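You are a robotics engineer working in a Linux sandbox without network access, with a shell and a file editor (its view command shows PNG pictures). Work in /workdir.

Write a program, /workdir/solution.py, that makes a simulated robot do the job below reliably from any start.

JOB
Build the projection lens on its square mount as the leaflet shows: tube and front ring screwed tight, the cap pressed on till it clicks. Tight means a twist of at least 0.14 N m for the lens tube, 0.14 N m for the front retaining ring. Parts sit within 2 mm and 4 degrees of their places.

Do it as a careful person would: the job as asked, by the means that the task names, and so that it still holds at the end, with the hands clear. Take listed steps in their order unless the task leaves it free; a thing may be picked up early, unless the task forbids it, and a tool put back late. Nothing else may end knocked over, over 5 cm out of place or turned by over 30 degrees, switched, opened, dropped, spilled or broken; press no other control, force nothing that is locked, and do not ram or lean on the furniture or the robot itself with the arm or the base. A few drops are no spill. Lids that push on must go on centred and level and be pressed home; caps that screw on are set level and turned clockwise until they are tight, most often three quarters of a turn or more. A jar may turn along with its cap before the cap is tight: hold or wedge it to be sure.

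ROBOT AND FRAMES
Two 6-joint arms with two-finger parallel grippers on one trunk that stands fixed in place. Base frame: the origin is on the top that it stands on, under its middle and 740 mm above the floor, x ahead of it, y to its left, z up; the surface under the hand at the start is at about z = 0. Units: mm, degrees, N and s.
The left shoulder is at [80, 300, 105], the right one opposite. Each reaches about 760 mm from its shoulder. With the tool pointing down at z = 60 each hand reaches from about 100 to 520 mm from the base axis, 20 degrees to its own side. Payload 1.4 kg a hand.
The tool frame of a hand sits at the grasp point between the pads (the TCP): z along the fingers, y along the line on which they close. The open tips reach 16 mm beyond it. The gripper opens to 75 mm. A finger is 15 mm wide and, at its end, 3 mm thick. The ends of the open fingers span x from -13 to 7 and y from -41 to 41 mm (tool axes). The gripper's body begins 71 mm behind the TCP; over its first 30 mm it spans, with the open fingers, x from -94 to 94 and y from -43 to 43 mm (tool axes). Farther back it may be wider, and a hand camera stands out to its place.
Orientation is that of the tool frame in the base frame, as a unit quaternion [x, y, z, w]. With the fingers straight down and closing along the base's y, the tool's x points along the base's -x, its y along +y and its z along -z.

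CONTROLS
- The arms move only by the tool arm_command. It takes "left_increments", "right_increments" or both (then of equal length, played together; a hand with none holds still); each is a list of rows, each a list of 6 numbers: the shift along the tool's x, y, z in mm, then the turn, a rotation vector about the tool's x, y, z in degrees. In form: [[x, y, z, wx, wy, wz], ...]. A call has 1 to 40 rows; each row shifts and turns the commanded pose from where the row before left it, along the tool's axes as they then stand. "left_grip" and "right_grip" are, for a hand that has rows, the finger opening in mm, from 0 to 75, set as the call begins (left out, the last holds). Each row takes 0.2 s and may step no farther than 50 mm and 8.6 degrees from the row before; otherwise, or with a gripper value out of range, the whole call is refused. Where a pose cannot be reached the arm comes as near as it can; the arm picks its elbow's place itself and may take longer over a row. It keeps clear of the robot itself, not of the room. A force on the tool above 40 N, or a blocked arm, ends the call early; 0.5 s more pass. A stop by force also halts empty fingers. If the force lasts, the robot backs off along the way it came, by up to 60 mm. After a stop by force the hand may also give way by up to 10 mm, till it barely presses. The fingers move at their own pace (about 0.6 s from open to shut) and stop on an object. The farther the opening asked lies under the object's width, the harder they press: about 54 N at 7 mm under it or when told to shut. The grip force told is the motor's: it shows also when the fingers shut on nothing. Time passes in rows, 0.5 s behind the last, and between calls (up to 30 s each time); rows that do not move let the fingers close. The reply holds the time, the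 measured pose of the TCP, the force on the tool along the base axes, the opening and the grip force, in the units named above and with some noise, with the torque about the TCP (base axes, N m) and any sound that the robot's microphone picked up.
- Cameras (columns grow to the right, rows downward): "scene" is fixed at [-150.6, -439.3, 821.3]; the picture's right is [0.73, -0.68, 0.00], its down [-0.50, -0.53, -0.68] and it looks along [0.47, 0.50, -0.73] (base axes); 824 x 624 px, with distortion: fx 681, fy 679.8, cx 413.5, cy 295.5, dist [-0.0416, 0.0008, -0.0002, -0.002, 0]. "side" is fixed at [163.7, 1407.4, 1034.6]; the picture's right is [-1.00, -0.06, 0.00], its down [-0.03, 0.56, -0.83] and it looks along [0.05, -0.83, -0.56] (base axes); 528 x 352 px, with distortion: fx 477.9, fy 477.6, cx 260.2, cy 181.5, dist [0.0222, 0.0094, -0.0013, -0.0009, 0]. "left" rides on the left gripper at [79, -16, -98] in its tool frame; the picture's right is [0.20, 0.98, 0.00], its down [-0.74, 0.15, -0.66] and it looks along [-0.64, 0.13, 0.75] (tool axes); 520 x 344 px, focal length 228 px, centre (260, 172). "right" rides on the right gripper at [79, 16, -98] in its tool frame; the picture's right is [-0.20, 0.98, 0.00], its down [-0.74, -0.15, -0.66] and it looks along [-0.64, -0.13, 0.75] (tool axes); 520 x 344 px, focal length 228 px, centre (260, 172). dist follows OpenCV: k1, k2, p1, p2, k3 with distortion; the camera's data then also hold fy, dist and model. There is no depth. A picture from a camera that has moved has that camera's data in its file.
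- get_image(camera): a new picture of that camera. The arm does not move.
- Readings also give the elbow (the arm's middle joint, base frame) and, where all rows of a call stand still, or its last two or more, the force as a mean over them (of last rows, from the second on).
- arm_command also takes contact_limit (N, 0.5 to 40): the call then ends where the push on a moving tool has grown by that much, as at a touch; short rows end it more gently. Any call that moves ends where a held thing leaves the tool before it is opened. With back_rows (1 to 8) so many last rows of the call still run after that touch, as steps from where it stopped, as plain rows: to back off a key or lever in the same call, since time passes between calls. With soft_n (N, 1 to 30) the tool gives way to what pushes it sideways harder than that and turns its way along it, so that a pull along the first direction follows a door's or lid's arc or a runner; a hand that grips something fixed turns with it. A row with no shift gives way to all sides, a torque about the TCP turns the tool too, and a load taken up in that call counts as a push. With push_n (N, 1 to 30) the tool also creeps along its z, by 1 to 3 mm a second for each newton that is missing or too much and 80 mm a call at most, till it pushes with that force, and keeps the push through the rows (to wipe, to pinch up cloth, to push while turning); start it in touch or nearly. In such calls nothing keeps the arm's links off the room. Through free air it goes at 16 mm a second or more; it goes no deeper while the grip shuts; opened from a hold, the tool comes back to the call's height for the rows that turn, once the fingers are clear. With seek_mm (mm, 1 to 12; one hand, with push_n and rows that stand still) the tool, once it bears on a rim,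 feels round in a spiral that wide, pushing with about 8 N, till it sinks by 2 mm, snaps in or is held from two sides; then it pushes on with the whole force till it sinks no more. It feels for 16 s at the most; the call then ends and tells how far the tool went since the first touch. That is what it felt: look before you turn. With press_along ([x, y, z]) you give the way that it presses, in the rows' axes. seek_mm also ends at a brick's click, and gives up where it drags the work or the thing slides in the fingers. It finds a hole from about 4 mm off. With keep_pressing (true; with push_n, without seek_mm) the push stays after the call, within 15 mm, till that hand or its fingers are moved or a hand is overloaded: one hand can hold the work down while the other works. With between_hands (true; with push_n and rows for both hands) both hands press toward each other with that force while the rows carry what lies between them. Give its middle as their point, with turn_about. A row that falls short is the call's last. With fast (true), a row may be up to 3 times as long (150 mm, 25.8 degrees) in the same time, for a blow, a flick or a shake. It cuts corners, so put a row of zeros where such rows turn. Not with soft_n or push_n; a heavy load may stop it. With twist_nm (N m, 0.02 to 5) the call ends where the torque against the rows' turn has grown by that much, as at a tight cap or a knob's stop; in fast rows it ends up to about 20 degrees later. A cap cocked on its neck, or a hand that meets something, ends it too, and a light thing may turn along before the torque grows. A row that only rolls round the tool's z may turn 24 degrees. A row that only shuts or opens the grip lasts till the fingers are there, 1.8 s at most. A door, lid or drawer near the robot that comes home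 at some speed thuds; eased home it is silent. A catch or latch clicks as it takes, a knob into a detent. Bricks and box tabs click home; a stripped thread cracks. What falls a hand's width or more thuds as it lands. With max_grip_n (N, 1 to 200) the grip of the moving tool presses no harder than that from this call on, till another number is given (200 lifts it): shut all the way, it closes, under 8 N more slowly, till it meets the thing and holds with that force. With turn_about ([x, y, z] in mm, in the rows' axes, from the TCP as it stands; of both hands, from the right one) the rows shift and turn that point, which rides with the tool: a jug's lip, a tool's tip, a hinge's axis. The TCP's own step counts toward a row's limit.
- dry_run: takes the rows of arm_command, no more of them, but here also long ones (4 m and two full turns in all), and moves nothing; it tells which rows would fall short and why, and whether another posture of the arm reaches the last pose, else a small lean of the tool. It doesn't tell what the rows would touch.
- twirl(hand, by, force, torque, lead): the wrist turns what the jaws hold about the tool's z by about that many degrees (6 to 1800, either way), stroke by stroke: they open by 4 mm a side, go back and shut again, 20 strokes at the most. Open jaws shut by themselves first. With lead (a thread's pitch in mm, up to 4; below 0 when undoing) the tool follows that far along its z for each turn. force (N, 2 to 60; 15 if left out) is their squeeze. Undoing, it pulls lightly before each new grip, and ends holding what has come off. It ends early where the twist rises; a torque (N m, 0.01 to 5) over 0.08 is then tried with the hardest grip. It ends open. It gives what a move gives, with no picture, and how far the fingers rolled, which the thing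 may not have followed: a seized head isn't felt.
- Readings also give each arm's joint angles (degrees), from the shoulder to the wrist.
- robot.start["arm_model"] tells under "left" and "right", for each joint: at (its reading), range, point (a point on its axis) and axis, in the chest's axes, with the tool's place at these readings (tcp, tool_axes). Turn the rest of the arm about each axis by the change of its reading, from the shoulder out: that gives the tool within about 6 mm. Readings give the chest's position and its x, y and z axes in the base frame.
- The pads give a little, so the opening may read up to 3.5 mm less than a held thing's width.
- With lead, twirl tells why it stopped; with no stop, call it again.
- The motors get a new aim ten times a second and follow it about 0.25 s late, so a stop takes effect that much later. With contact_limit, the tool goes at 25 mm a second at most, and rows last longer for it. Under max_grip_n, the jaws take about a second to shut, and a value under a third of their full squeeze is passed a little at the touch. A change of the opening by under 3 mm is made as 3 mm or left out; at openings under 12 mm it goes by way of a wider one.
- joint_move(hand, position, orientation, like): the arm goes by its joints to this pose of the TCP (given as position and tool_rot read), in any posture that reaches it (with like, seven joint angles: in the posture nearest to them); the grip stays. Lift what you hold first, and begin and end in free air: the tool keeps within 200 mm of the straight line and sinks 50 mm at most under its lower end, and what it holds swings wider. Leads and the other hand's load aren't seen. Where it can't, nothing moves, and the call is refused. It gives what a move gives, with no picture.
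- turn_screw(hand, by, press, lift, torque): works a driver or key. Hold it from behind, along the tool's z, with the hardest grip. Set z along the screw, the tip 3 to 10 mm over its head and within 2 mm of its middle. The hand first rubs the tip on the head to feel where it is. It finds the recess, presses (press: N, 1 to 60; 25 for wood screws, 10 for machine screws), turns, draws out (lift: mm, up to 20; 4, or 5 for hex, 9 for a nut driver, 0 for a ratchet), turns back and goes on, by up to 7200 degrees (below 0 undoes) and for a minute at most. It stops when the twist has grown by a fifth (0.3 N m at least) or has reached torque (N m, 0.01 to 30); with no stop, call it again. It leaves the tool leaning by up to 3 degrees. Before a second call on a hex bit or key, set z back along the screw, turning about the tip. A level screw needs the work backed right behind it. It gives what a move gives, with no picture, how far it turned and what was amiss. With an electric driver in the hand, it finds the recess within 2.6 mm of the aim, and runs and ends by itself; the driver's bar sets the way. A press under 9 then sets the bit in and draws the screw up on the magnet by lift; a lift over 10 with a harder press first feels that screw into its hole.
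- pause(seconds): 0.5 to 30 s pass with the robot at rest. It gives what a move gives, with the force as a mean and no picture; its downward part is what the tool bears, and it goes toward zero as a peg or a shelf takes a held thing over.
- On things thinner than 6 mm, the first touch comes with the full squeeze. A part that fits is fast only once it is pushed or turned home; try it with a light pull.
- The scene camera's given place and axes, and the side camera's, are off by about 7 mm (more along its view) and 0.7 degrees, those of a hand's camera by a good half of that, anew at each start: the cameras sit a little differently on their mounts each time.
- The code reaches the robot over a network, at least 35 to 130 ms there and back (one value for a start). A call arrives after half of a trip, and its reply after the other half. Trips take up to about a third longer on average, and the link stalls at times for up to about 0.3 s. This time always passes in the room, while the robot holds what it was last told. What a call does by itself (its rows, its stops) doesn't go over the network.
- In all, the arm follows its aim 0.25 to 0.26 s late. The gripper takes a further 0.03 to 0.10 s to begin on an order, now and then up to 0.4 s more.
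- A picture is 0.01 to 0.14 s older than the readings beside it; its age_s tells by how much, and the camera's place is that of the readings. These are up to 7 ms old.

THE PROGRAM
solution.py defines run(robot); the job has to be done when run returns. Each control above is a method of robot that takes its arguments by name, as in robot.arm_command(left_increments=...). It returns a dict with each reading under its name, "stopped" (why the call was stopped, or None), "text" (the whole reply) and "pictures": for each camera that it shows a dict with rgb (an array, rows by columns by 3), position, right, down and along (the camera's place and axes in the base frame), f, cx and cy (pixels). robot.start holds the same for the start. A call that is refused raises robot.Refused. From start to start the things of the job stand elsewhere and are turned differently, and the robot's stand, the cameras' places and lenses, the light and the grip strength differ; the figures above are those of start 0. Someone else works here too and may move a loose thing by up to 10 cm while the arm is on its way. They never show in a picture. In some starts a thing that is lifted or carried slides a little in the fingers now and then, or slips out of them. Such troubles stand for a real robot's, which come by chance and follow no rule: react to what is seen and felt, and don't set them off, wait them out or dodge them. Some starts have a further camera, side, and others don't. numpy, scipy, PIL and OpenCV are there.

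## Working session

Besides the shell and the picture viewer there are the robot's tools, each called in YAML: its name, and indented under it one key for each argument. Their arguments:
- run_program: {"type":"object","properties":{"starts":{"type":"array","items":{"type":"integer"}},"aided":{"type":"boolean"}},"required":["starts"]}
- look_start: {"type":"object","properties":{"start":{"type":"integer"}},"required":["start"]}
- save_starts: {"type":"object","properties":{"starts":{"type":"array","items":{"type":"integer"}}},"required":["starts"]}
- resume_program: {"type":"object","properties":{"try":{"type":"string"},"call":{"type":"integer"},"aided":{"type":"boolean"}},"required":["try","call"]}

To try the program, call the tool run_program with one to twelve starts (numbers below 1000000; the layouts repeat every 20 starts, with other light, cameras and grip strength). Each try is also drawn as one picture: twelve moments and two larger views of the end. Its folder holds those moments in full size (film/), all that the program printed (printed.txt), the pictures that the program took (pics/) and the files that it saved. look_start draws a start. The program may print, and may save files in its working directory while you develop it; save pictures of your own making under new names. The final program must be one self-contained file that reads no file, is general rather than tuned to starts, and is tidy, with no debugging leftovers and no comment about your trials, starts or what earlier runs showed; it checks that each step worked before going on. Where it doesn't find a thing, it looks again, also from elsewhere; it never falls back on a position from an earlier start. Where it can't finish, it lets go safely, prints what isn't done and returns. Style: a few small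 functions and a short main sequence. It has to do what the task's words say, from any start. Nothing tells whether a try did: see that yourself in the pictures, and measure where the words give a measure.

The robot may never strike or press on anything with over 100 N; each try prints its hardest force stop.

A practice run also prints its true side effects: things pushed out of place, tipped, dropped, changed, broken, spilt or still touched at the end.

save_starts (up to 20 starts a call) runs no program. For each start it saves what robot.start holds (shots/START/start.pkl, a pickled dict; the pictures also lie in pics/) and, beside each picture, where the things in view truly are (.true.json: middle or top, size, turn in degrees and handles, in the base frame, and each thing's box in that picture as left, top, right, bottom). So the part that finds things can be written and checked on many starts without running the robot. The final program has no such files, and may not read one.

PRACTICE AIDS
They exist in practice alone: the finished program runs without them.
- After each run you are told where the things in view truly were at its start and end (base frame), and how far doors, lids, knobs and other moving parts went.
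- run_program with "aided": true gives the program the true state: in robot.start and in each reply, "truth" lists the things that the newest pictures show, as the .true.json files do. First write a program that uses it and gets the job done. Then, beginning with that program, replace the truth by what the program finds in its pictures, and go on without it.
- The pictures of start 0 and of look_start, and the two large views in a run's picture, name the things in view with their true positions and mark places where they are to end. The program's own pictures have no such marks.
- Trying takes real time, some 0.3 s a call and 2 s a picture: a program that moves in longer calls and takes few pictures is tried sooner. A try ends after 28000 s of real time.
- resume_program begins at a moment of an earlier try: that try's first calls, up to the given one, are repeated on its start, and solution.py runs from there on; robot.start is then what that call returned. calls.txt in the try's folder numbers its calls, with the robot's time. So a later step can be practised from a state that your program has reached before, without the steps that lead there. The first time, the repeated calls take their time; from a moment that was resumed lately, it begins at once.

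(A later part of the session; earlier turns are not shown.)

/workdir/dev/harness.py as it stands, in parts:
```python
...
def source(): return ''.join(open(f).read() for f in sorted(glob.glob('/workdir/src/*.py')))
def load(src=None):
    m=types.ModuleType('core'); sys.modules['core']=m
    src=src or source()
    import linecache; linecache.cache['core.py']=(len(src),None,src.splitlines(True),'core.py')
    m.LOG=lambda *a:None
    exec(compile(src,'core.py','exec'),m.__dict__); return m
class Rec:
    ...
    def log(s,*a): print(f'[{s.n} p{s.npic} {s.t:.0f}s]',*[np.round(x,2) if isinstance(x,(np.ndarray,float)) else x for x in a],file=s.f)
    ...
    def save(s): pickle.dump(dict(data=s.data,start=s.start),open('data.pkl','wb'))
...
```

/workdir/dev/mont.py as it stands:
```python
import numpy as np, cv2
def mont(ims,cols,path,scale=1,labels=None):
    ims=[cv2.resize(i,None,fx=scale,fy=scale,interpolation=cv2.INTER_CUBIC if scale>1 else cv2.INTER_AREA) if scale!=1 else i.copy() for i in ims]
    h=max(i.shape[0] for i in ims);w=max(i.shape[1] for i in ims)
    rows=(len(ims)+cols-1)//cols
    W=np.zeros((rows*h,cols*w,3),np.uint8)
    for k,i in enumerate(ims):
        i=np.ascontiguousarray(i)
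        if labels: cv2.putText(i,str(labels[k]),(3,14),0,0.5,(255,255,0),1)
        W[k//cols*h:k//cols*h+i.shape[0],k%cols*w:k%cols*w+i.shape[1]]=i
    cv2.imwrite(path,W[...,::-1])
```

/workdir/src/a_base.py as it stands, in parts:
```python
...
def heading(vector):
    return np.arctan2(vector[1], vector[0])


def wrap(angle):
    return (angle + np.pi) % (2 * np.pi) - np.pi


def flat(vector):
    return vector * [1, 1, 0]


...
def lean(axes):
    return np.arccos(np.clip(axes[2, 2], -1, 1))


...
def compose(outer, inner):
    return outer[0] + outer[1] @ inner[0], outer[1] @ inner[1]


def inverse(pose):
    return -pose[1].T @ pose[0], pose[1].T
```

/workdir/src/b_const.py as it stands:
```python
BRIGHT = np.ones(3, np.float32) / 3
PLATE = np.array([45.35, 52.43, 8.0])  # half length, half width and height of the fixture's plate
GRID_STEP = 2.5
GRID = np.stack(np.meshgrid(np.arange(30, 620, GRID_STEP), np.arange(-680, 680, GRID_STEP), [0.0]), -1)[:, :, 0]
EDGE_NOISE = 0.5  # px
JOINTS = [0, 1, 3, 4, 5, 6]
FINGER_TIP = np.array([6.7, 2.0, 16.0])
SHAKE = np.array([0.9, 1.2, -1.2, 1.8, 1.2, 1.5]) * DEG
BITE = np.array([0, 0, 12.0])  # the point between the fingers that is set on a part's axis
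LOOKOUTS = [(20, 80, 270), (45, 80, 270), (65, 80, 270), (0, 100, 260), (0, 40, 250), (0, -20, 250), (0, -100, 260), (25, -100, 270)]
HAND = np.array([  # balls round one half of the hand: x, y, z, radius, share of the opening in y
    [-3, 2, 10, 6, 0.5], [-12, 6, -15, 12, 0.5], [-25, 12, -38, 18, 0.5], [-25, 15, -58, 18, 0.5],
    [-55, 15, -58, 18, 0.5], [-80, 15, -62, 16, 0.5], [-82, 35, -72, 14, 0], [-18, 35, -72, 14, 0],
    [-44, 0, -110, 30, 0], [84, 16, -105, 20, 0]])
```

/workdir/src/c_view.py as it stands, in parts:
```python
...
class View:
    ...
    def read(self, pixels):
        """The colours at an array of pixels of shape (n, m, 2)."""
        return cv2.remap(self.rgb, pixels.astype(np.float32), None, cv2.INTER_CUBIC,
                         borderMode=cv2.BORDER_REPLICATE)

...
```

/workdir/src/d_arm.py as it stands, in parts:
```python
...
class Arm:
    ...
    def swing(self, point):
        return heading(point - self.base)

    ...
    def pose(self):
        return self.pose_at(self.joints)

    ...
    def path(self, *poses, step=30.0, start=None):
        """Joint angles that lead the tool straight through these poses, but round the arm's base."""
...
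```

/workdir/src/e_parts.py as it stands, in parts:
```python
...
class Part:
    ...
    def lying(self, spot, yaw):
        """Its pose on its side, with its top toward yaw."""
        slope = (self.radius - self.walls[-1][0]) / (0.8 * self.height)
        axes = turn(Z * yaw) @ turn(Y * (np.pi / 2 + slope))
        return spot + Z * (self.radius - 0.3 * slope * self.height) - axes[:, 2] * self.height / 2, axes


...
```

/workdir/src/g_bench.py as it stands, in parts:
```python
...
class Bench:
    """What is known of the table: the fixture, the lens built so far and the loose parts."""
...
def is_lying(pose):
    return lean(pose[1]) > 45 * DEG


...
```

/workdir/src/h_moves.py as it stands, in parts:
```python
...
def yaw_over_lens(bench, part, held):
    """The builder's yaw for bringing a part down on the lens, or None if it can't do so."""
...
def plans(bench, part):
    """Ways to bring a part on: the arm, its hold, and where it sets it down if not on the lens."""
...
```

View /tmp/m.png

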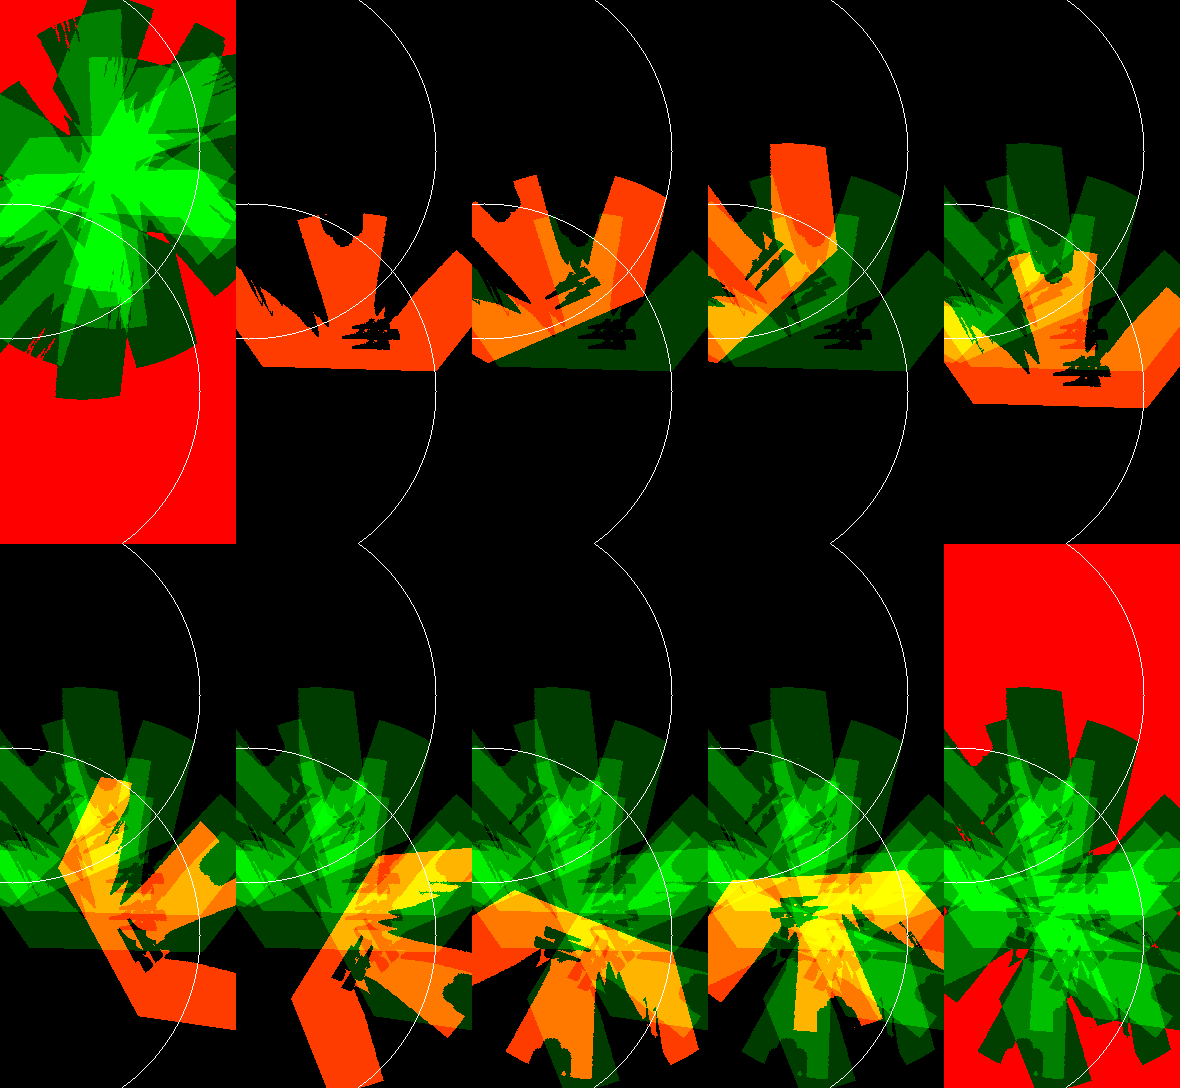

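```bash
cd /workdir; python3 - <<'E'
p='/workdir/src/b_const.py'; s=open(p).read()
import re
s=re.sub(r"LOOKOUTS = .*\n","LOOKOUTS = [  # swing, roll and reach of the hand\n    (65, 80, 270), (45, 80, 270), (20, 80, 270), (0, 100, 260), (-5, 30, 250), (25, -60, 270),\n    (5, -100, 260), (-18, -80, 230)]\n",s)
open(p,'w').write(s)
p='/workdir/dev/harness.py'; s=open(p).read()
s=s.replace("    m.LOG=lambda *a:None\n","    m.LOG=m.KEEP=m.TRUE=lambda *a:None\n")
s+='''
def hook(C,robot,quiet=('  desc',)):
    """wires the dev hooks; gives the recording robot"""
    rb=Rec(robot); T=rb.truth
    def LOG(*a):
        if a[0]=='bench': rb.bench=a[1]
        elif a[0] not in quiet: rb.log(*a)
    def TRUE(P):
        if P.name not in T or 'square lens mount' not in T: return ''
        t=T[P.name]; m=np.array(T['square lens mount']['centre'])*[1,1,0]
        return f"T{np.array(t['centre'])-m-[0,0,P.height/2]} {t['tilt']} {t['yaw']}"
    def KEEP(tag,part,arm,view,extra):
        rb.data.append(dict(tag=tag,part=part.name,side=arm.side,pic=rb.lastpic,eye=(view.eye,view.axes),extra=extra,truth=dict(T),pose=arm.pose,camera=arm.camera,width=arm.width,mount=rb.bench.mount,n=rb.n,npic=rb.npic))
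    C.LOG,C.TRUE,C.KEEP=LOG,TRUE,KEEP
    return rb
'''
open(p,'w').write(s)
E
cat > dev/runner.py <<'E'
import sys; sys.path.insert(0,'/workdir/dev')
from harness import *
def run(robot):
    src=source(); open('core.py','w').write(src)
    C=load(src); rb=hook(C,robot)
    try: C.run(rb)
    except Exception: rb.log(traceback.format_exc()); print('EXC')
    rb.log('END'); rb.save()
E
cp dev/runner.py solution.py
cat > dev/plan20.py <<'E'
import sys; sys.path.insert(0,'/workdir/dev')
from offl import *
import json
def truth(s):
    T={}
    for f in glob.glob(f'/workdir/shots/{s}/pics/*.true.json'):
        for t in json.load(open(f))['things']: T[t['name']]=t
    return T
C.Arm.can_take=lambda s,p:True
for s in (map(int,sys.argv[1:]) if sys.argv[1:] else range(20)):
    class R: start=pickle.load(open(f'/workdir/shots/{s}/start.pkl','rb'))
    B=Bench(R); T=truth(s); B.mount=(flat(np.array(T['square lens mount']['centre'])),np.eye(3))
    for P in PARTS:
        t=T[P.name]; c=flat(np.array(t['centre']))
        B.seen[P]=Fit(P.lying(c,t['yaw']*DEG) if t['tilt']>45 else (c,np.eye(3)),None,1)
    out=[]; t0=time.time()
    for P in PARTS:
        o=P.name[:3]+':'
        for k in range(5):
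            plan=next(plans(B,P),None)
            if plan is None: o+='NONE'; break
            A,held,goal=plan; g=compose(B.seen[P].pose,inverse(held))
            d=lambda g:f"{wrap(heading(np.cross(g[1][:,1],Z))-A.swing(g[0]))/DEG:.0f}/{np.arctan2(held[1][0,2],-held[1][2,2])/DEG if not is_lying(compose(g,held)) else 180-lean(g[1])/DEG:.0f}"
            o+=f"{A.side[0]}{d(g)}"
            if goal is None:
                y=yaw_over_lens(B,P,held)-A.swing(B.mount[0]); o+=f'@{y/DEG:.0f}' if abs(y)>.1 else ''; break
            B.seen[P]=Fit(compose(goal,held),None,1); o+=f">({B.seen[P].pose[0][0]:.0f},{B.seen[P].pose[0][1]:.0f}){d(goal)} "
        out.append(o); del B.seen[P]; B.top[2]=max(B.top[2],P.home+P.height)
    print(s,' | '.join(out),f'{time.time()-t0:.1f}s')
E
python3 dev/plan20.py; python3 /tmp/cov.py
```

```text
0 blu:l30/-10 | spa:r-15/0>(205,-30)6/0 l0/0 | gol:l0/0 | ape:l30/0 | red:l-105/0 | len:r-86/47>(205,-30)-100/47 l0/-0@90 | rib:l-7/0@-45 | fro:l15/-10 | ora:l0/0@90 0.7s
1 blu:l0/0 | spa:r75/0>(130,45)-3/0 l15/0 | gol:l0/0 | ape:l-45/0 | red:l0/0 | len:r48/47>(205,45)91/47 l0/0@-90 | rib:l26/0@45 | fro:l-45/0@45 | ora:l15/0@90 0.8s
2 blu:r-15/0 | spa:r15/0 | gol:l0/0>(180,20)-5/0 r0/0 | ape:r30/0 | red:r45/0 | len:r9/47>(255,-505)-92/47 r0/-0 | rib:r3/0 | fro:r0/0 | ora:r30/0 0.7s
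3 blu:r0/0 | spa:r0/0 | gol:r75/0 | ape:r0/0 | red:l15/-30>(180,20)8/-30 r0/-0 | len:r-49/47>(305,-530)-95/47 r0/0 | rib:r3/0 | fro:r0/0 | ora:r15/0 0.6s
4 blu:l15/0>(180,45)-9/0 r0/0 | spa:r-105/0 | gol:r0/0 | ape:r90/0 | red:r0/0 | len:r-57/17>(346,-478)-85/17 r-82/41>(330,-480)-27/-53 r-0/0 | rib:r74/0 | fro:r0/0 | ora:r0/0 0.9s
5 blu:r0/-10 | spa:r0/0 | gol:r75/0 | ape:r0/0 | red:l0/0>(180,45)-5/0 r0/0 | len:r12/30>(364,-482)87/30 r85/41>(355,-480)12/-53 r0/0 | rib:l-58/0>(230,20)7/0 r4/0 | fro:r0/0 | ora:r105/10@90 2.0s
6 blu:r0/0 | spa:r-105/0 | gol:r0/0 | ape:r-30/-10 | red:r0/0 | len:r-64/0>(314,-457)86/0 r85/41>(305,-455)-8/-53 r0/0 | rib:l-74/0>(255,-5)1/0 r4/0 | fro:r-105/0 | ora:r105/10@90 1.4s
7 blu:r15/0 | spa:r-105/0 | gol:r30/0 | ape:r0/0 | red:l0/0>(180,45)4/0 r0/0 | len:r70/47>(380,-405)-100/47 r0/0 | rib:l-43/0>(230,20)-8/0 r4/0 | fro:r105/0 | ora:r45/0 1.5s
8 blu:l0/0 | spa:l-15/-10 | gol:l15/0 | ape:l0/0 | red:r-30/-30>(205,-30)-7/-30 l0/0 | len:r-72/47>(155,-55)-87/47 l0/0@90 | rib:l4/0@-45 | fro:l-105/10@90 | ora:l0/0@90 1.0s
9 blu:l0/0 | spa:r60/0>(155,-55)-7/0 l0/0 | gol:l-60/0 | ape:r-30/-30>(205,20)-1/-30 l0/-0 | red:l0/0 | len:r38/0>(325,-311)76/0 r75/41>(155,-55)-9/-53 l0/0@90 | rib:l4/0@-45 | fro:l0/0@45 | ora:l-105/0@90 1.3s
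10 blu:l0/0 | spa:r0/0>(155,-30)-5/0 l0/0 | gol:l105/0 | ape:l30/-10 | red:l-105/0 | len:r79/0>(350,-361)86/0 r85/41>(130,-55)6/-53 l-0/-0@-90 | rib:l7/0@-45 | fro:l0/0@45 | ora:l15/0@90 0.9s
11 blu:l30/0 | spa:l0/-10 | gol:l0/0 | ape:l-105/0 | red:l0/0 | len:r0/0>(205,-30)6/0 l0/0@90 | rib:l42/0@45 | fro:l0/-10 | ora:l0/0@90 0.7s
12 blu:l0/0 | spa:l-105/10 | gol:l0/0 | ape:l-90/0 | red:l-30/0 | len:r-15/-30>(155,-55)-4/-30 l0/0 | rib:l-4/0 | fro:l0/0 | ora:l45/0 0.8s
13 blu:r-105/0 | spa:r75/0 | gol:l0/-30>(180,45)-3/-30 r0/-0 | ape:r30/-10 | red:r-105/10@90 | len:r-43/0>(310,-299)-94/0 r-92/41>(330,-305)1/-53 r0/0@90 | rib:l-74/0>(155,45)6/0 r4/0@-45 | fro:r0/0 | ora:r15/0@90 2.2s
14 blu:l0/0 | spa:r-30/-30>(205,-30)-3/-30 l0/-0 | gol:l-30/0 | ape:l0/0 | red:l-75/0 | len:r82/41>(205,-30)-2/-53 l0/-10 | rib:l-7/0@-90 | fro:r0/0>(155,-55)3/0 l0/0@45 | ora:l-75/0@90 1.1s
15 blu:l0/0 | spa:r60/0>(205,20)-6/0 l0/0 | gol:r45/0>(205,20)-8/0 l0/0 | ape:l-30/-10 | red:l0/0 | len:r15/47>(205,20)93/47 l0/-0@90 | rib:l6/0@-45 | fro:l0/0@45 | ora:l0/0@90 1.3s
16 blu:r0/0 | spa:r0/0 | gol:l0/0>(130,45)10/0 r0/0 | ape:r-90/0 | red:r-60/0 | len:r92/41>(280,-405)6/-53 r0/-0 | rib:l-6/0>(180,70)-3/0 r3/0 | fro:r0/0 | ora:r60/0 1.5s
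17 blu:r105/10@45 | spa:r90/0 | gol:r0/0 | ape:r0/0 | red:r0/0 | len:r0/0@90 | rib:l4/0>(180,45)-9/0 r4/0@-45 | fro:r-105/0 | ora:l-75/0>(205,20)15/0 r0/0@90 1.7s
18 blu:r-105/10@45 | spa:r30/0 | gol:r15/0 | ape:r30/0 | red:r-45/-10 | len:r75/47>(330,-280)-82/47 r0/-0@90 | rib:l42/0>(155,45)-17/0 r4/0@-45 | fro:r0/0 | ora:l0/0>(155,45)-13/0 r0/0@90 1.8s
19 blu:r0/0 | spa:r0/0 | gol:r15/10 | ape:r-30/-10 | red:r0/0 | len:r0/0 | rib:r3/0 | fro:r15/0 | ora:r75/0 0.1s
```

run_program:
  starts: [0]
  aided: true

```text
start 0: the program ran to its end; ended at 1862 s after 1186 calls; force stops 0; side effects: none; picture: runs/023_start0/film.png
truly, at the start (base frame, mm): blue lens cell middle [406.0, 75.0, 8.0], turned -148.0 degrees; spacer ring middle [382.0, -163.0, 8.0], turned -123.0 degrees; gold lens cell middle [208.0, 210.0, 9.0], turned -142.0 degrees; aperture stop middle [314.0, -61.0, 7.0], turned 142.0 degrees; red lens cell middle [251.0, 42.0, 7.0], turned -166.0 degrees; ribbed grip ring middle [210.0, 370.0, 13.0], turned 163.0 degrees; lens tube middle [393.0, -332.0, 23.0], turned 89.0 degrees; front retaining ring middle [380.0, -57.0, 10.0], turned -85.0 degrees; orange dust cap middle [392.0, 311.0, 6.0], turned 161.0 degrees; square lens mount middle [330.0, 40.0, 16.0], turned -90.0 degrees; dust blower middle [665.0, -310.0, 66.0], turned -90.0 degrees; sealed lens paper pack middle [660.0, 430.0, 23.0], turned -85.0 degrees; lens leaflet middle [627.0, 60.0, 133.0], turned -97.0 degrees
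truly, at the end (base frame, mm): blue lens cell middle [331.0, 40.0, 27.0], turned 173.0 degrees; spacer ring middle [330.0, 40.0, 38.0], turned -34.0 degrees; gold lens cell middle [330.0, 40.0, 50.0], turned -159.0 degrees; aperture stop middle [330.0, 40.0, 61.0], turned 118.0 degrees; red lens cell middle [330.0, 40.0, 71.0], turned -53.0 degrees; ribbed grip ring middle [210.0, 370.0, 13.0], turned 163.0 degrees; lens tube middle [330.0, 40.0, 51.0], turned 105.0 degrees; front retaining ring middle [380.0, -57.0, 10.0], turned -85.0 degrees; orange dust cap middle [392.0, 311.0, 6.0], turned 161.0 degrees; square lens mount middle [330.0, 40.0, 16.0], turned -90.0 degrees; dust blower middle [665.0, -310.0, 66.0], turned -90.0 degrees
EXC
```

```bash
cd /workdir; grep -v '   step' runs/023_start0/log.txt | cut -c1-200 | head -150
```

```text
[5 p2 9s] cal right 1.0 [-19.5  -15.57  -2.18]
[7 p3 11s] cal right 1.0 [ 0.62 -0.18  1.75]
[9 p4 14s] cal right 0.94 [ 1.5  -0.66  0.02]
[11 p5 16s] cal right 1.0 [-0.42  0.56  0.89]
[14 p6 23s] cal left 0.82 [-17.57  -3.61  -1.09]
[16 p7 25s] cal left 1.0 [1.26 0.9  0.69]
[18 p8 28s] cal left 1.0 [ 1.01 -0.93  0.77]
[20 p9 30s] cal left 1.0 [ 0.97  0.63 -0.13]
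[48 p22 83s] plan blue lens cell left [431.33  77.17  -4.02] False roll 30.14 lean 10.0 None
[49 p22 87s]   travel left 100 [429.25  77.22  50.8 ]
[52 p23 96s]   look 0.96 [-9.17 -0.42  2.54] [ 0.06  0.   -0.03] T[76.  35.   0.5] 0 -148.0
[59 p23 108s]   grip 33.2 [-0.45 -1.2  -0.52]
[60 p23 110s]   travel left 67 [344.54  45.39  63.8 ]
[63 p24 117s]   held 33.2 0.9 [ 1.63  0.12 22.88] [-0.51  0.42  0.25] [ 0.05  0.63 -0.  ] T[-2.   2.  41.5] 0 171.0
[65 p25 122s]   held 33.2 0.9 [ 1.12  0.55 23.13] [-0.24  0.09  0.33] [ 0.02 -0.7  -0.  ] T[-2.   2.  34.5] 1 171.0
[65 p25 122s]   plate 0.83 [-0.31 -1.69 -0.15] seen [-0.19  1.29 33.68] yaw 0.0
[74 p25 132s]   height -1.3 [ 1.5   0.87 -1.2 ]
[75 p26 132s]   down T[-1.   1.  19.5] 0 172.0
[79 p27 135s]   after blue lens cell 1.0 [ 0.83 -0.42 -1.2 ] 1.14 T[ 0.   0.  19.5] 0 172.0
[83 p27 135s] plan spacer ring right [ 401.13 -163.72   -2.14] False roll -15.0 lean 0.0 [180.  -30.   24.5]
[84 p27 140s]   travel right 100 [ 401.13 -163.72   53.86]
[87 p28 148s]   look 0.84 [-2.35  6.05  2.81] [ 0.   -0.02 -0.  ] T[  52. -203.    0.] 0 -123.0
[92 p28 160s]   grip 33.2 [-0.82  1.97 -0.49]
[93 p28 160s]   travel right 67 [180.  -30.   38.5]
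[104 p28 177s]   put 1.28 [180.3  -29.47   0.49]
[148 p28 177s] plan spacer ring right [180.3  -29.47   0.49] False roll 0.0 lean 0.0 [180.04 -30.    24.5 ]
[148 p28 177s]   travel right 100 [180.26 -29.47  56.49]
[151 p29 188s]   look 0.94 [ 0.77 -0.39  2.4 ] [-0.01  0.04 -0.07] T[-166.  -72.    0.] 0 -63.0
[158 p29 200s]   grip 33.2 [ 0.04 -0.11 -2.87]
[159 p29 201s]   travel right 55 [180.04 -30.    38.5 ]
[170 p29 217s]   put -0.67 [180.07 -29.79   2.87]
[214 p29 217s] plan spacer ring right [180.07 -29.79   2.87] False roll 0.0 lean 0.0 [180.02 -29.93  24.5 ]
[214 p29 217s]   travel right 100 [180.05 -29.87  58.87]
[217 p30 227s]   look 0.91 [-0.95 -1.92  0.63] [-0.02  0.01  0.04] T[-167.  -74.    0.] 0 -63.0
[223 p30 239s]   grip 33.2 [-0.62 -1.4  -0.77]
[224 p30 240s]   travel right 67 [180.02 -29.93  38.5 ]
[235 p30 256s]   put 2.14 [180.67 -28.45   0.77]
[279 p30 256s] plan spacer ring right [180.67 -28.45   0.77] False roll 0.0 lean 0.0 [180.02 -29.93  24.5 ]
[279 p30 256s]   travel right 100 [180.64 -28.52  56.77]
[282 p31 266s]   look 0.83 [0.38 1.37 2.82] [-0.03  0.02  0.12] T[-166.  -69.    0.] 0 -62.0
[288 p31 278s]   grip 33.2 [ 0.31  0.39 -0.29]
[289 p31 280s]   travel right 67 [180.02 -29.93  38.5 ]
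[300 p31 295s]   put 3.08 [179.8  -30.49   0.3 ]
[343 p31 295s] plan spacer ring right [179.8  -30.49   0.3 ] False roll 0.0 lean 0.0 [180.   -30.03  24.5 ]
[343 p31 295s]   travel right 100 [179.8  -30.46  56.3 ]
[346 p32 306s]   look 0.86 [0.24 1.36 3.23] [-0.02  0.03 -0.1 ] T[-166.  -71.    0.] 0 -63.0
[352 p32 318s]   grip 33.2 [ 0.19  0.13 -1.36]
[353 p32 320s]   travel right 67 [180.   -30.03  38.5 ]
[364 p32 335s]   put 2.06 [179.92 -30.18   1.36]
[364 p32 335s] TROUBLE the spacer ring could not be brought within reach
[368 p32 342s] plan spacer ring left [179.92 -30.18   1.36] False roll -0.0 lean 0.0 None
[368 p32 342s]   travel left 100 [179.92 -30.18  57.36]
[371 p33 352s]   look 0.75 [1.42 4.3  3.95] [0.01 0.04 0.14] T[-166.  -71.    0.] 0 -63.0
[377 p33 363s]   grip 33.2 [-1.19  0.95 -1.31]
[378 p33 364s]   travel left 79 [345.53  44.67  75.19]
[381 p34 372s]   held 33.2 0.41 [-1.46  0.   23.18] [-1.25  0.11  2.21] [ 0.05  1.62 -0.  ] T[ 2. -1. 48.] 0 -34.0
[383 p35 377s]   held 33.2 0.44 [-2.71  0.11 25.39] [-1.33  0.33  1.29] [ 0.07 -0.28 -0.  ] T[ 0.  1. 42.] 1 -34.0
[383 p35 377s]   plate 0.81 [-0.54 -0.83  0.38] seen [ 0.83  0.35 41.69] yaw 0.0
[391 p35 385s]   height -0.81 [ 0.67  0.94 -0.51]
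[392 p36 385s]   down T[-1.  1. 30.] 0 -34.0
[396 p37 388s]   after spacer ring 0.6 [-1.23  1.63  1.6 ] 1.72 T[ 0.  1. 30.] 0 -34.0
[397 p37 388s] plan gold lens cell left [231.12 217.18  -1.91] False roll -0.0 lean 0.0 None
[397 p37 388s]   travel left 100 [231.12 217.18  55.09]
[400 p38 397s]   look 0.91 [-7.99 -3.32  0.31] [-0.   0.   0.1] T[-122.   170.     0.5] 0 -142.0
[406 p38 409s]   grip 33.2 [-0.99  0.25 -1.32]
[407 p38 410s]   travel left 91 [345.77  44.48  88.18]
[410 p39 418s]   held 33.2 0.89 [-1.24 -0.02 24.17] [-0.56  0.48  0.61] [ 0.07  0.83 -0.  ] T[ 0.   1.  63.5] 0 -158.0
[412 p40 424s]   held 33.2 0.89 [-1.8   0.46 24.77] [ 0.15  0.02 -0.14] [ 0.03  0.1  -0.  ] T[-1.   1.  55.5] 0 -158.0
[412 p40 424s]   plate 0.81 [-0.6  -0.56  0.15] seen [ 0.28  0.82 54.52] yaw 0.0
[420 p40 431s]   height -1.09 [ 0.59  1.58 -0.49]
[421 p41 431s]   down T[-1.   1.  42.5] 0 -158.0
[425 p42 434s]   after gold lens cell 0.96 [ 0.32  0.72 -1.67] 0.55 T[-1.   1.  42.5] 0 -157.0
[426 p42 434s] plan aperture stop left [334.81 -59.15  -3.4 ] False roll 30.0 lean 0.0 None
[426 p42 434s]   travel left 100 [334.81 -59.14  49.6 ]
[429 p43 442s]   look 0.99 [-4.33  1.36  5.09] [ 0.01 -0.    0.04] T[ -16.  -101.     0.5] 0 142.0
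[435 p43 454s]   grip 33.2 [-0.58  1.32 -2.8 ]
[436 p43 455s]   travel left 103 [345.74  44.52  95.7 ]
[439 p44 463s]   held 33.2 0.77 [-1.12 -0.03 18.69] [-0.97  0.46  0.2 ] [ 0.04  0.93 -0.  ] T[ 2.   0.  79.5] 1 123.0
[442 p45 473s]   held 33.2 0.66 [-2.09  0.43 18.89] [ 0.14 -0.03 -0.09] [ 0.   -0.08  0.  ] T[ 0.   0.  69.5] 1 123.0
[442 p45 473s]   plate 0.8 [ 0.11 -0.25  0.18] seen [ 0.17 -0.36 69.74] yaw 0.0
[451 p45 480s]   height 2.14 [0.26 0.67 2.84]
[452 p46 480s]   down T[-1.   0.  57.5] 1 123.0
[456 p47 484s]   after aperture stop 0.92 [ 0.47  1.56 -0.41] 0.77 T[ 0.   2.  55.5] 0 122.0
[457 p47 484s] plan red lens cell left [267.29  40.06  -5.47] False roll -105.0 lean 0.0 None
[457 p47 484s]   travel left 112 [267.3   40.05  48.53]
[460 p48 494s]   look 0.91 [2.04 3.57 4.8 ] [0.01 0.   0.02] T[-79.   2.   0.] 0 -166.0
[466 p48 506s]   grip 33.2 [-0.12  0.29 -2.71]
[467 p48 507s]   travel left 115 [346.5   43.8  105.79]
[470 p49 517s]   held 33.2 0.7 [ 0.03  0.   19.79] [ 1.2   0.17 -0.91] [ 0.01 -0.77  0.  ] T[-1.  2. 86.] 1 -52.0
[472 p50 522s]   held 33.2 0.7 [ 1.23  0.17 18.88] [ 0.12  0.04 -0.11] [ 0.02  0.03 -0.  ] T[ 0. -1. 76.] 0 -52.0
[472 p50 522s]   plate 0.82 [0.41 0.5  0.55] seen [ 0.07 -0.65 76.56] yaw 0.0
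[480 p50 530s]   height 1.7 [-0.95  0.56  2.3 ]
[481 p51 530s]   down T[-1.  0. 66.] 1 -52.0
[485 p52 534s]   after red lens cell 0.94 [ 0.73  1.61 -0.4 ] 0.48 T[ 0.  2. 64.] 0 -52.0
[488 p52 534s] plan lens tube right [ 410.3  -363.05   21.15] True roll -86.2 lean 47.0 [209.38 -37.59  36.19]
[489 p52 538s]   travel right 100 [ 410.63 -326.34   90.41]
[492 p53 548s]   look 0.65 [3.3  1.38 3.49] [-0.05  0.   -0.35] T[  63.  -372.    -8.5] 94 89.0
[499 p53 560s]   grip 41.6 [ 0.46 -0.41 -1.05]
[500 p53 561s]   travel right 91 [209.38 -37.59  50.19]
[510 p53 580s]   put -0.4 [205.63 -30.88   0.33]
[518 p53 580s] plan lens tube left [205.63 -30.88   0.33] False roll -60.0 lean 0.0 None
[519 p53 585s]   travel left 100 [205.55 -30.92 103.33]
[522 p54 596s]   look 0.91 [ 3.02 -0.9  -0.68] [-0.08  0.19 -0.16] T[-141.   -74.     0.5] 0 -65.0
[529 p54 608s]   grip 41.3 [ 0.28 -0.55 -0.76]
[530 p54 609s]   travel left 139 [346.81  43.84 135.25]
[534 p55 625s]   held 41.3 0.55 [ 0.18  0.21 39.25] [ 0.19  0.34 -2.15] [ 0.15 -0.92  0.  ] T[-1.   2.  94.5] 0 109.0
[536 p56 630s]   held 41.3 0.52 [ 0.37  0.54 37.1 ] [ 0.03 -0.03 -0.31] [ 0.07 -0.7   0.  ] T[ 1.   1.  87.5] 1 109.0
[536 p56 630s]   plate 0.74 [-1.02 -1.43 -0.56] seen [ 0.79  1.07 88.07] yaw 90.0
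[563 p56 652s]   height 37.78 [-1.07 -1.3  40.37]
[564 p57 652s]   down T[-3.  -2.  63.5] 11 106.0
[565 p57 654s] TROUBLE a pose is out of reach
[771 p153 1074s] TROUBLE the lens tube was not found within reach
[977 p249 1491s] TROUBLE the lens tube was not found within reach
[1015 p265 1571s] TEXT ['left hand out of reach, approached as far as the arm can: row 23 (row 23: joint 4 at its end (1 is at the shoulder); short by 5.0 mm and 2.0 degrees)']
[1017 p266 1573s] TEXT ['left hand out of reach, approached as far as the arm can: row 2 (row 2: joint 4 at its end (1 is at the shoulder); short by 12.0 mm and 2.0 degrees)']
[1019 p267 1575s] TEXT ['left hand out of reach, approached as far as the arm can: row 2 (row 2: joint 4 at its end (1 is at the shoulder); short by 11.0 mm and 2.0 degrees)']
[1021 p268 1577s] TEXT ['left hand out of reach, approached as far as the arm can: row 2 (row 2: joint 4 at its end (1 is at the shoulder); short by 10.0 mm and 0.0 degrees)']
[1027 p271 1588s] TEXT ['left hand out of reach, approached as far as the arm can: row 10 (row 10: joint 4, 6 at its end (1 is at the shoulder); short by 3.0 mm and 2.0 degrees)']
[1029 p272 1590s] TEXT ['left hand out of reach, approached as far as the arm can: row 2 (row 2: joint 4 at its end (1 is at the shoulder); short by 11.0 mm and 0.0 degrees)']
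[1049 p281 1634s] TEXT ['left hand out of reach, approached as far as the arm can: row 24 (row 24: joint 4 at its end (1 is at the shoulder); short by 9.0 mm and 4.0 degrees)']
[1055 p284 1641s] TEXT ['left hand out of reach, approached as far as the arm can: row 3 (row 3: joint 4 at its end (1 is at the shoulder); short by 19.0 mm and 0.0 degrees)']
[1057 p285 1643s] TEXT ['left hand out of reach, approached as far as the arm can: row 3 (row 3: joint 4 at its end (1 is at the shoulder); short by 3.0 mm and 4.0 degrees)']
[1061 p287 1650s] TEXT ['left hand out of reach, approached as far as the arm can: row 10 (row 10: joint 4 at its end (1 is at the shoulder); short by 8.0 mm and 4.0 degrees)']
[1063 p288 1652s] TEXT ['left hand out of reach, approached as far as the arm can: row 2 (row 2: joint 4 at its end (1 is at the shoulder); short by 11.0 mm and 0.0 degrees)']
[1083 p297 1692s] TEXT ["left hand out of reach, approached as far as the arm can: row 7 (row 7: the arm would meet the robot's body; short by 9.0 mm and 5.0 degrees)"]
[1085 p298 1695s] TEXT ['left hand out of reach, approached as far as the arm can: row 5 (row 5: joint 4 at its end (1 is at the shoulder); short by 5.0 mm and 1.0 degrees)']
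[1087 p299 1697s] TEXT ['left hand out of reach, approached as far as the arm can: row 2 (row 2: joint 4 at its end (1 is at the shoulder); short by 21.0 mm and 4.0 degrees)']
[1089 p300 1698s] TEXT ['left hand out of reach, approached as far as the arm can: row 2 (row 2: joint 4 at its end (1 is at the shoulder); short by 10.0 mm and 0.0 degrees)']
[1091 p301 1701s] TEXT ['left hand out of reach, approached as far as the arm can: row 3 (row 3: joint 4 at its end (1 is at the shoulder); short by 3.0 mm and 7.0 degrees)']
[1093 p302 1704s] TEXT ['left hand out of reach, approached as far as the arm can: row 10 (row 10: joint 6 at its end (1 is at the shoulder); short by 5.0 mm and 2.0 degrees)']
[1095 p303 1706s] TEXT ['left hand out of reach, approached as far as the arm can: row 2 (row 2: joint 6 at its end (1 is at the shoulder); short by 5.0 mm and 4.0 degrees)']
[1117 p313 1752s] TEXT ['left hand out of reach, approached as far as the arm can: row 22 (row 22: joint 1 at its end (1 is at the shoulder); short by 7.0 mm and 3.0 degrees)']
[1121 p315 1756s] TEXT ['left hand out of reach, approached as far as the arm can: row 4 (row 4: joint 4 at its end (1 is at the shoulder); short by 20.0 mm and 4.0 degrees)']
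[1123 p316 1758s] TEXT ['left hand out of reach, approached as far as the arm can: row 2 (row 2: joint 4 at its end (1 is at the shoulder); short by 16.0 mm and 0.0 degrees)']
[1125 p317 1760s] TEXT ['left hand out of reach, approached as far as the arm can: row 4 (row 4: joint 4 at its end (1 is at the shoulder); short by 4.0 mm and 7.0 degrees)']
[1127 p318 1764s] TEXT ['left hand out of reach, approached as far as the arm can: row 13 (row 13: joint 1 at its end (1 is at the shoulder); short by 5.0 mm and 2.0 degrees)']
[1129 p319 1767s] TEXT ['left hand out of reach, approached as far as the arm can: row 10 (row 10: joint 4 at its end (1 is at the shoulder); short by 7.0 mm and 3.0 degrees)']
[1131 p320 1769s] TEXT ['left hand out of reach, approached as far as the arm can: row 2 (row 2: joint 4 at its end (1 is at the shoulder); short by 16.0 mm and 0.0 degrees)']
[1151 p329 1808s] TEXT ['left hand out of reach, approached as far as the arm can: row 2 (row 2: joint 1 at its end (1 is at the shoulder); short by 8.0 mm and 4.0 degrees)']
[1153 p330 1809s] TEXT ['left hand out of reach, approached as far as the arm can: row 2 (row 2: joint 1 at its end (1 is at the shoulder); short by 21.0 mm and 4.0 degrees)']
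[1155 p331 1811s] TEXT ['left hand out of reach, approached as far as the arm can: row 2 (row 2: joint 1 at its end (1 is at the shoulder); short by 27.0 mm and 6.0 degrees)']
[1157 p332 1813s] TEXT ['left hand out of reach, approached as far as the arm can: row 2 (row 2: joint 1 at its end (1 is at the shoulder); short by 18.0 mm and 0.0 degrees)']
[1159 p333 1815s] TEXT ['left hand out of reach, approached as far as the arm can: row 8 (row 8: joint 1, 4 at its end (1 is at the shoulder); short by 4.0 mm and 8.0 degrees)']
[1161 p334 1819s] TEXT ['left hand out of reach, approached as far as the arm can: row 9 (row 9: joint 6 at its end (1 is at the shoulder); short by 5.0 mm and 3.0 degrees)']
[1163 p335 1820s] TEXT ['left hand out of reach, approached as far as the arm can: row 2 (row 2: joint 6 at its end (1 is at the shoulder); short by 5.0 mm and 4.0 degrees)']
[1183 p345 1856s] TROUBLE the lens tube was not found within reach
[1186 p345 1862s] Traceback (most recent call last):
  File "solution.py", line 6, in run
    try: C.run(rb)
         ~~~~~^^^^
```

View /workdir/runs/023_start0/film.png

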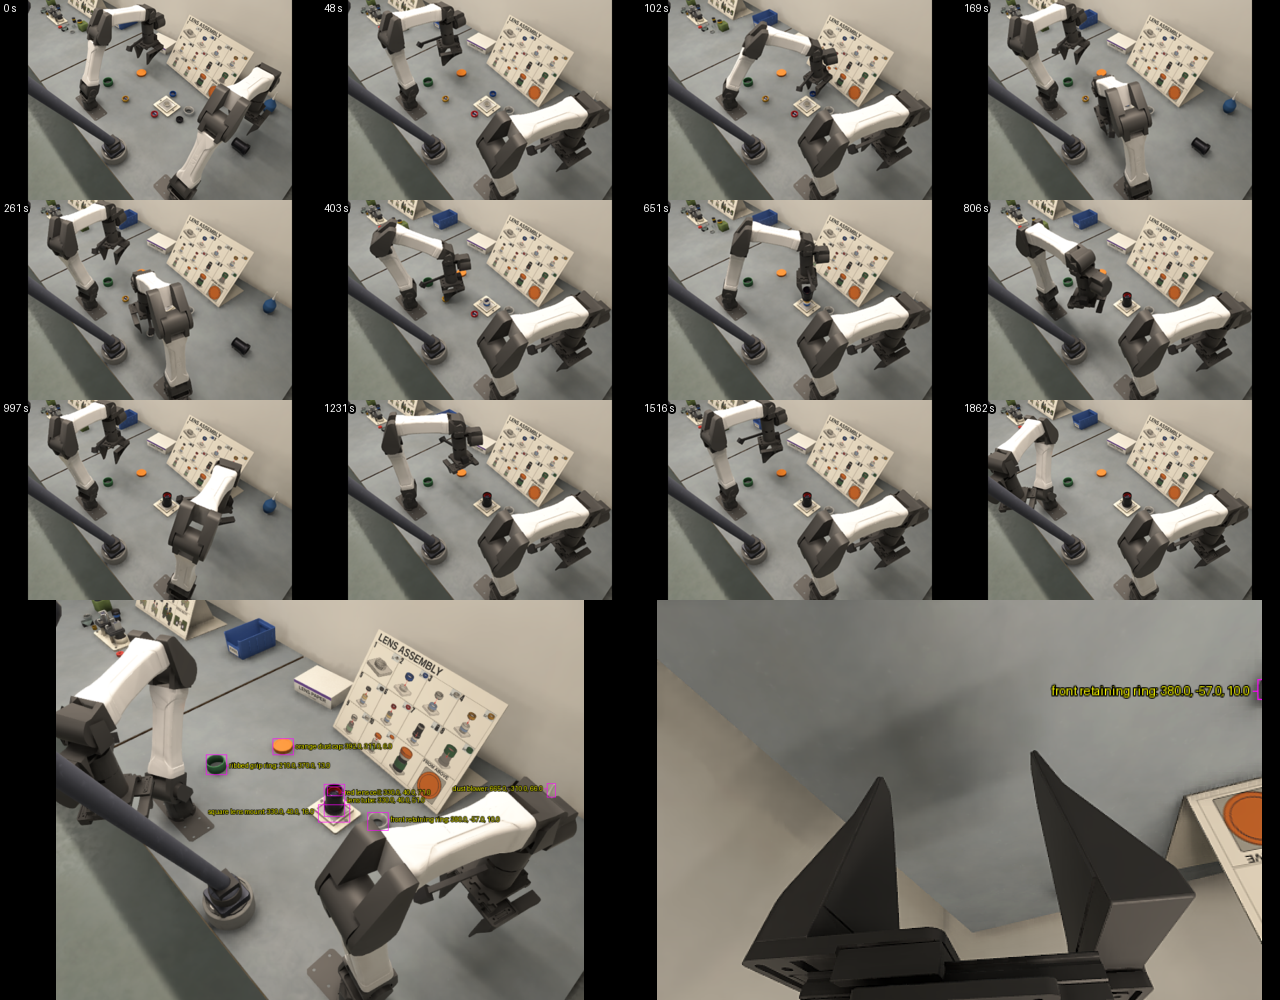

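```bash
cd /workdir; ls runs/023_start0/pics | sed -n '1,6p'; python3 - <<'E'
import json,glob,numpy as np
np.set_printoptions(suppress=True,precision=1)
fs=sorted(glob.glob('/workdir/runs/023_start0/pics/*_left.json'))
fs=[f for f in fs if int(f.split('/')[-1][:3])>57]
for f in fs[::8]:
    d=json.load(open(f)); print(f[-14:],{k:np.round(v,2) for k,v in d.items() if k in('position','along','right')})
E
sed -n '566,575p' runs/023_start0/calls.txt | cut -c1-200
```

```text
000_left.json
000_left.png
000_right.json
000_right.png
000_scene.json
000_scene.png
/065_left.json {'position': array([318.1,  59.8, 132.8]), 'right': array([-0.2,  1. , -0.1]), 'along': array([ 0.8,  0.1, -0.6])}
1015_left.json {'position': array([308.7, 376.8, 269.6]), 'right': array([ 1.,  0., -0.]), 'along': array([ 0. , -0.7, -0.8])}
1051_left.json {'position': array([309.7, 377.7, 269.6]), 'right': array([ 1.,  0., -0.]), 'along': array([ 0. , -0.7, -0.8])}
1086_left.json {'position': array([178.7, 280.7, 265.8]), 'right': array([ 1. ,  0.2, -0. ]), 'along': array([ 0.1, -0.7, -0.7])}
1121_left.json {'position': array([ 61.1, 263.5, 254.1]), 'right': array([ 0.9,  0.5, -0. ]), 'along': array([ 0.3, -0.6, -0.7])}
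1156_left.json {'position': array([-104.2,  277.1,  246.2]), 'right': array([ 0.7,  0.8, -0. ]), 'along': array([ 0.5, -0.5, -0.7])}
1190_left.json {'position': array([ 51.7, 302.5, 238.9]), 'right': array([ 0.6, -0.8,  0. ]), 'along': array([-0.6, -0.4, -0.7])}
1225_left.json {'position': array([-32.1, 384.6, 232.8]), 'right': array([ 0.9, -0.4, -0. ]), 'along': array([-0.3, -0.6, -0.7])}
/430_left.json {'position': array([255.2,  85.1, 151.4]), 'right': array([ 0.5,  0.9, -0. ]), 'along': array([ 0.6, -0.3, -0.7])}
/480_left.json {'position': array([260.7,  82. , 194.9]), 'right': array([ 0.5,  0.9, -0. ]), 'along': array([ 0.6, -0.3, -0.8])}
/529_left.json {'position': array([258.8,  82.3, 211.6]), 'right': array([ 0.5,  0.9, -0. ]), 'along': array([ 0.6, -0.3, -0.8])}
/624_left.json {'position': array([301.4, 378.3, 259.5]), 'right': array([1., 0., 0.]), 'along': array([ 0. , -0.7, -0.8])}
/660_left.json {'position': array([302.2, 376.9, 260.5]), 'right': array([1., 0., 0.]), 'along': array([ 0. , -0.7, -0.8])}
/696_left.json {'position': array([302.2, 376.5, 260.7]), 'right': array([1., 0., 0.]), 'along': array([ 0. , -0.7, -0.8])}
/731_left.json {'position': array([303.2, 377.9, 262.1]), 'right': array([1., 0., 0.]), 'along': array([ 0. , -0.7, -0.8])}
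/767_left.json {'position': array([303. , 377.6, 262.8]), 'right': array([1., 0., 0.]), 'along': array([ 0. , -0.7, -0.8])}
/802_left.json {'position': array([303.9, 378.3, 263.9]), 'right': array([1., 0., 0.]), 'along': array([ 0. , -0.7, -0.8])}
/839_left.json {'position': array([306.7, 376.9, 264. ]), 'right': array([1., 0., 0.]), 'along': array([ 0. , -0.7, -0.8])}
/874_left.json {'position': array([305.5, 378.2, 265. ]), 'right': array([ 1.,  0., -0.]), 'along': array([ 0. , -0.7, -0.8])}
/910_left.json {'position': array([307.1, 377.3, 266.5]), 'right': array([ 1.,  0., -0.]), 'along': array([ 0. , -0.7, -0.8])}
/945_left.json {'position': array([306.4, 377.7, 267.9]), 'right': array([ 1.,  0., -0.]), 'along': array([ 0. , -0.7, -0.8])}
/980_left.json {'position': array([306.3, 377.8, 269.8]), 'right': array([ 1.,  0., -0.]), 'along': array([ 0. , -0.7, -0.8])}
566 654.5 s arm_command
567 659.0 s arm_command
568 659.9 s arm_command
569 666.8 s arm_command
570 666.8 s get_image
571 669.4 s arm_command
572 669.5 s get_image
573 672.0 s arm_command
574 672.0 s get_image
575 674.8 s arm_command
```

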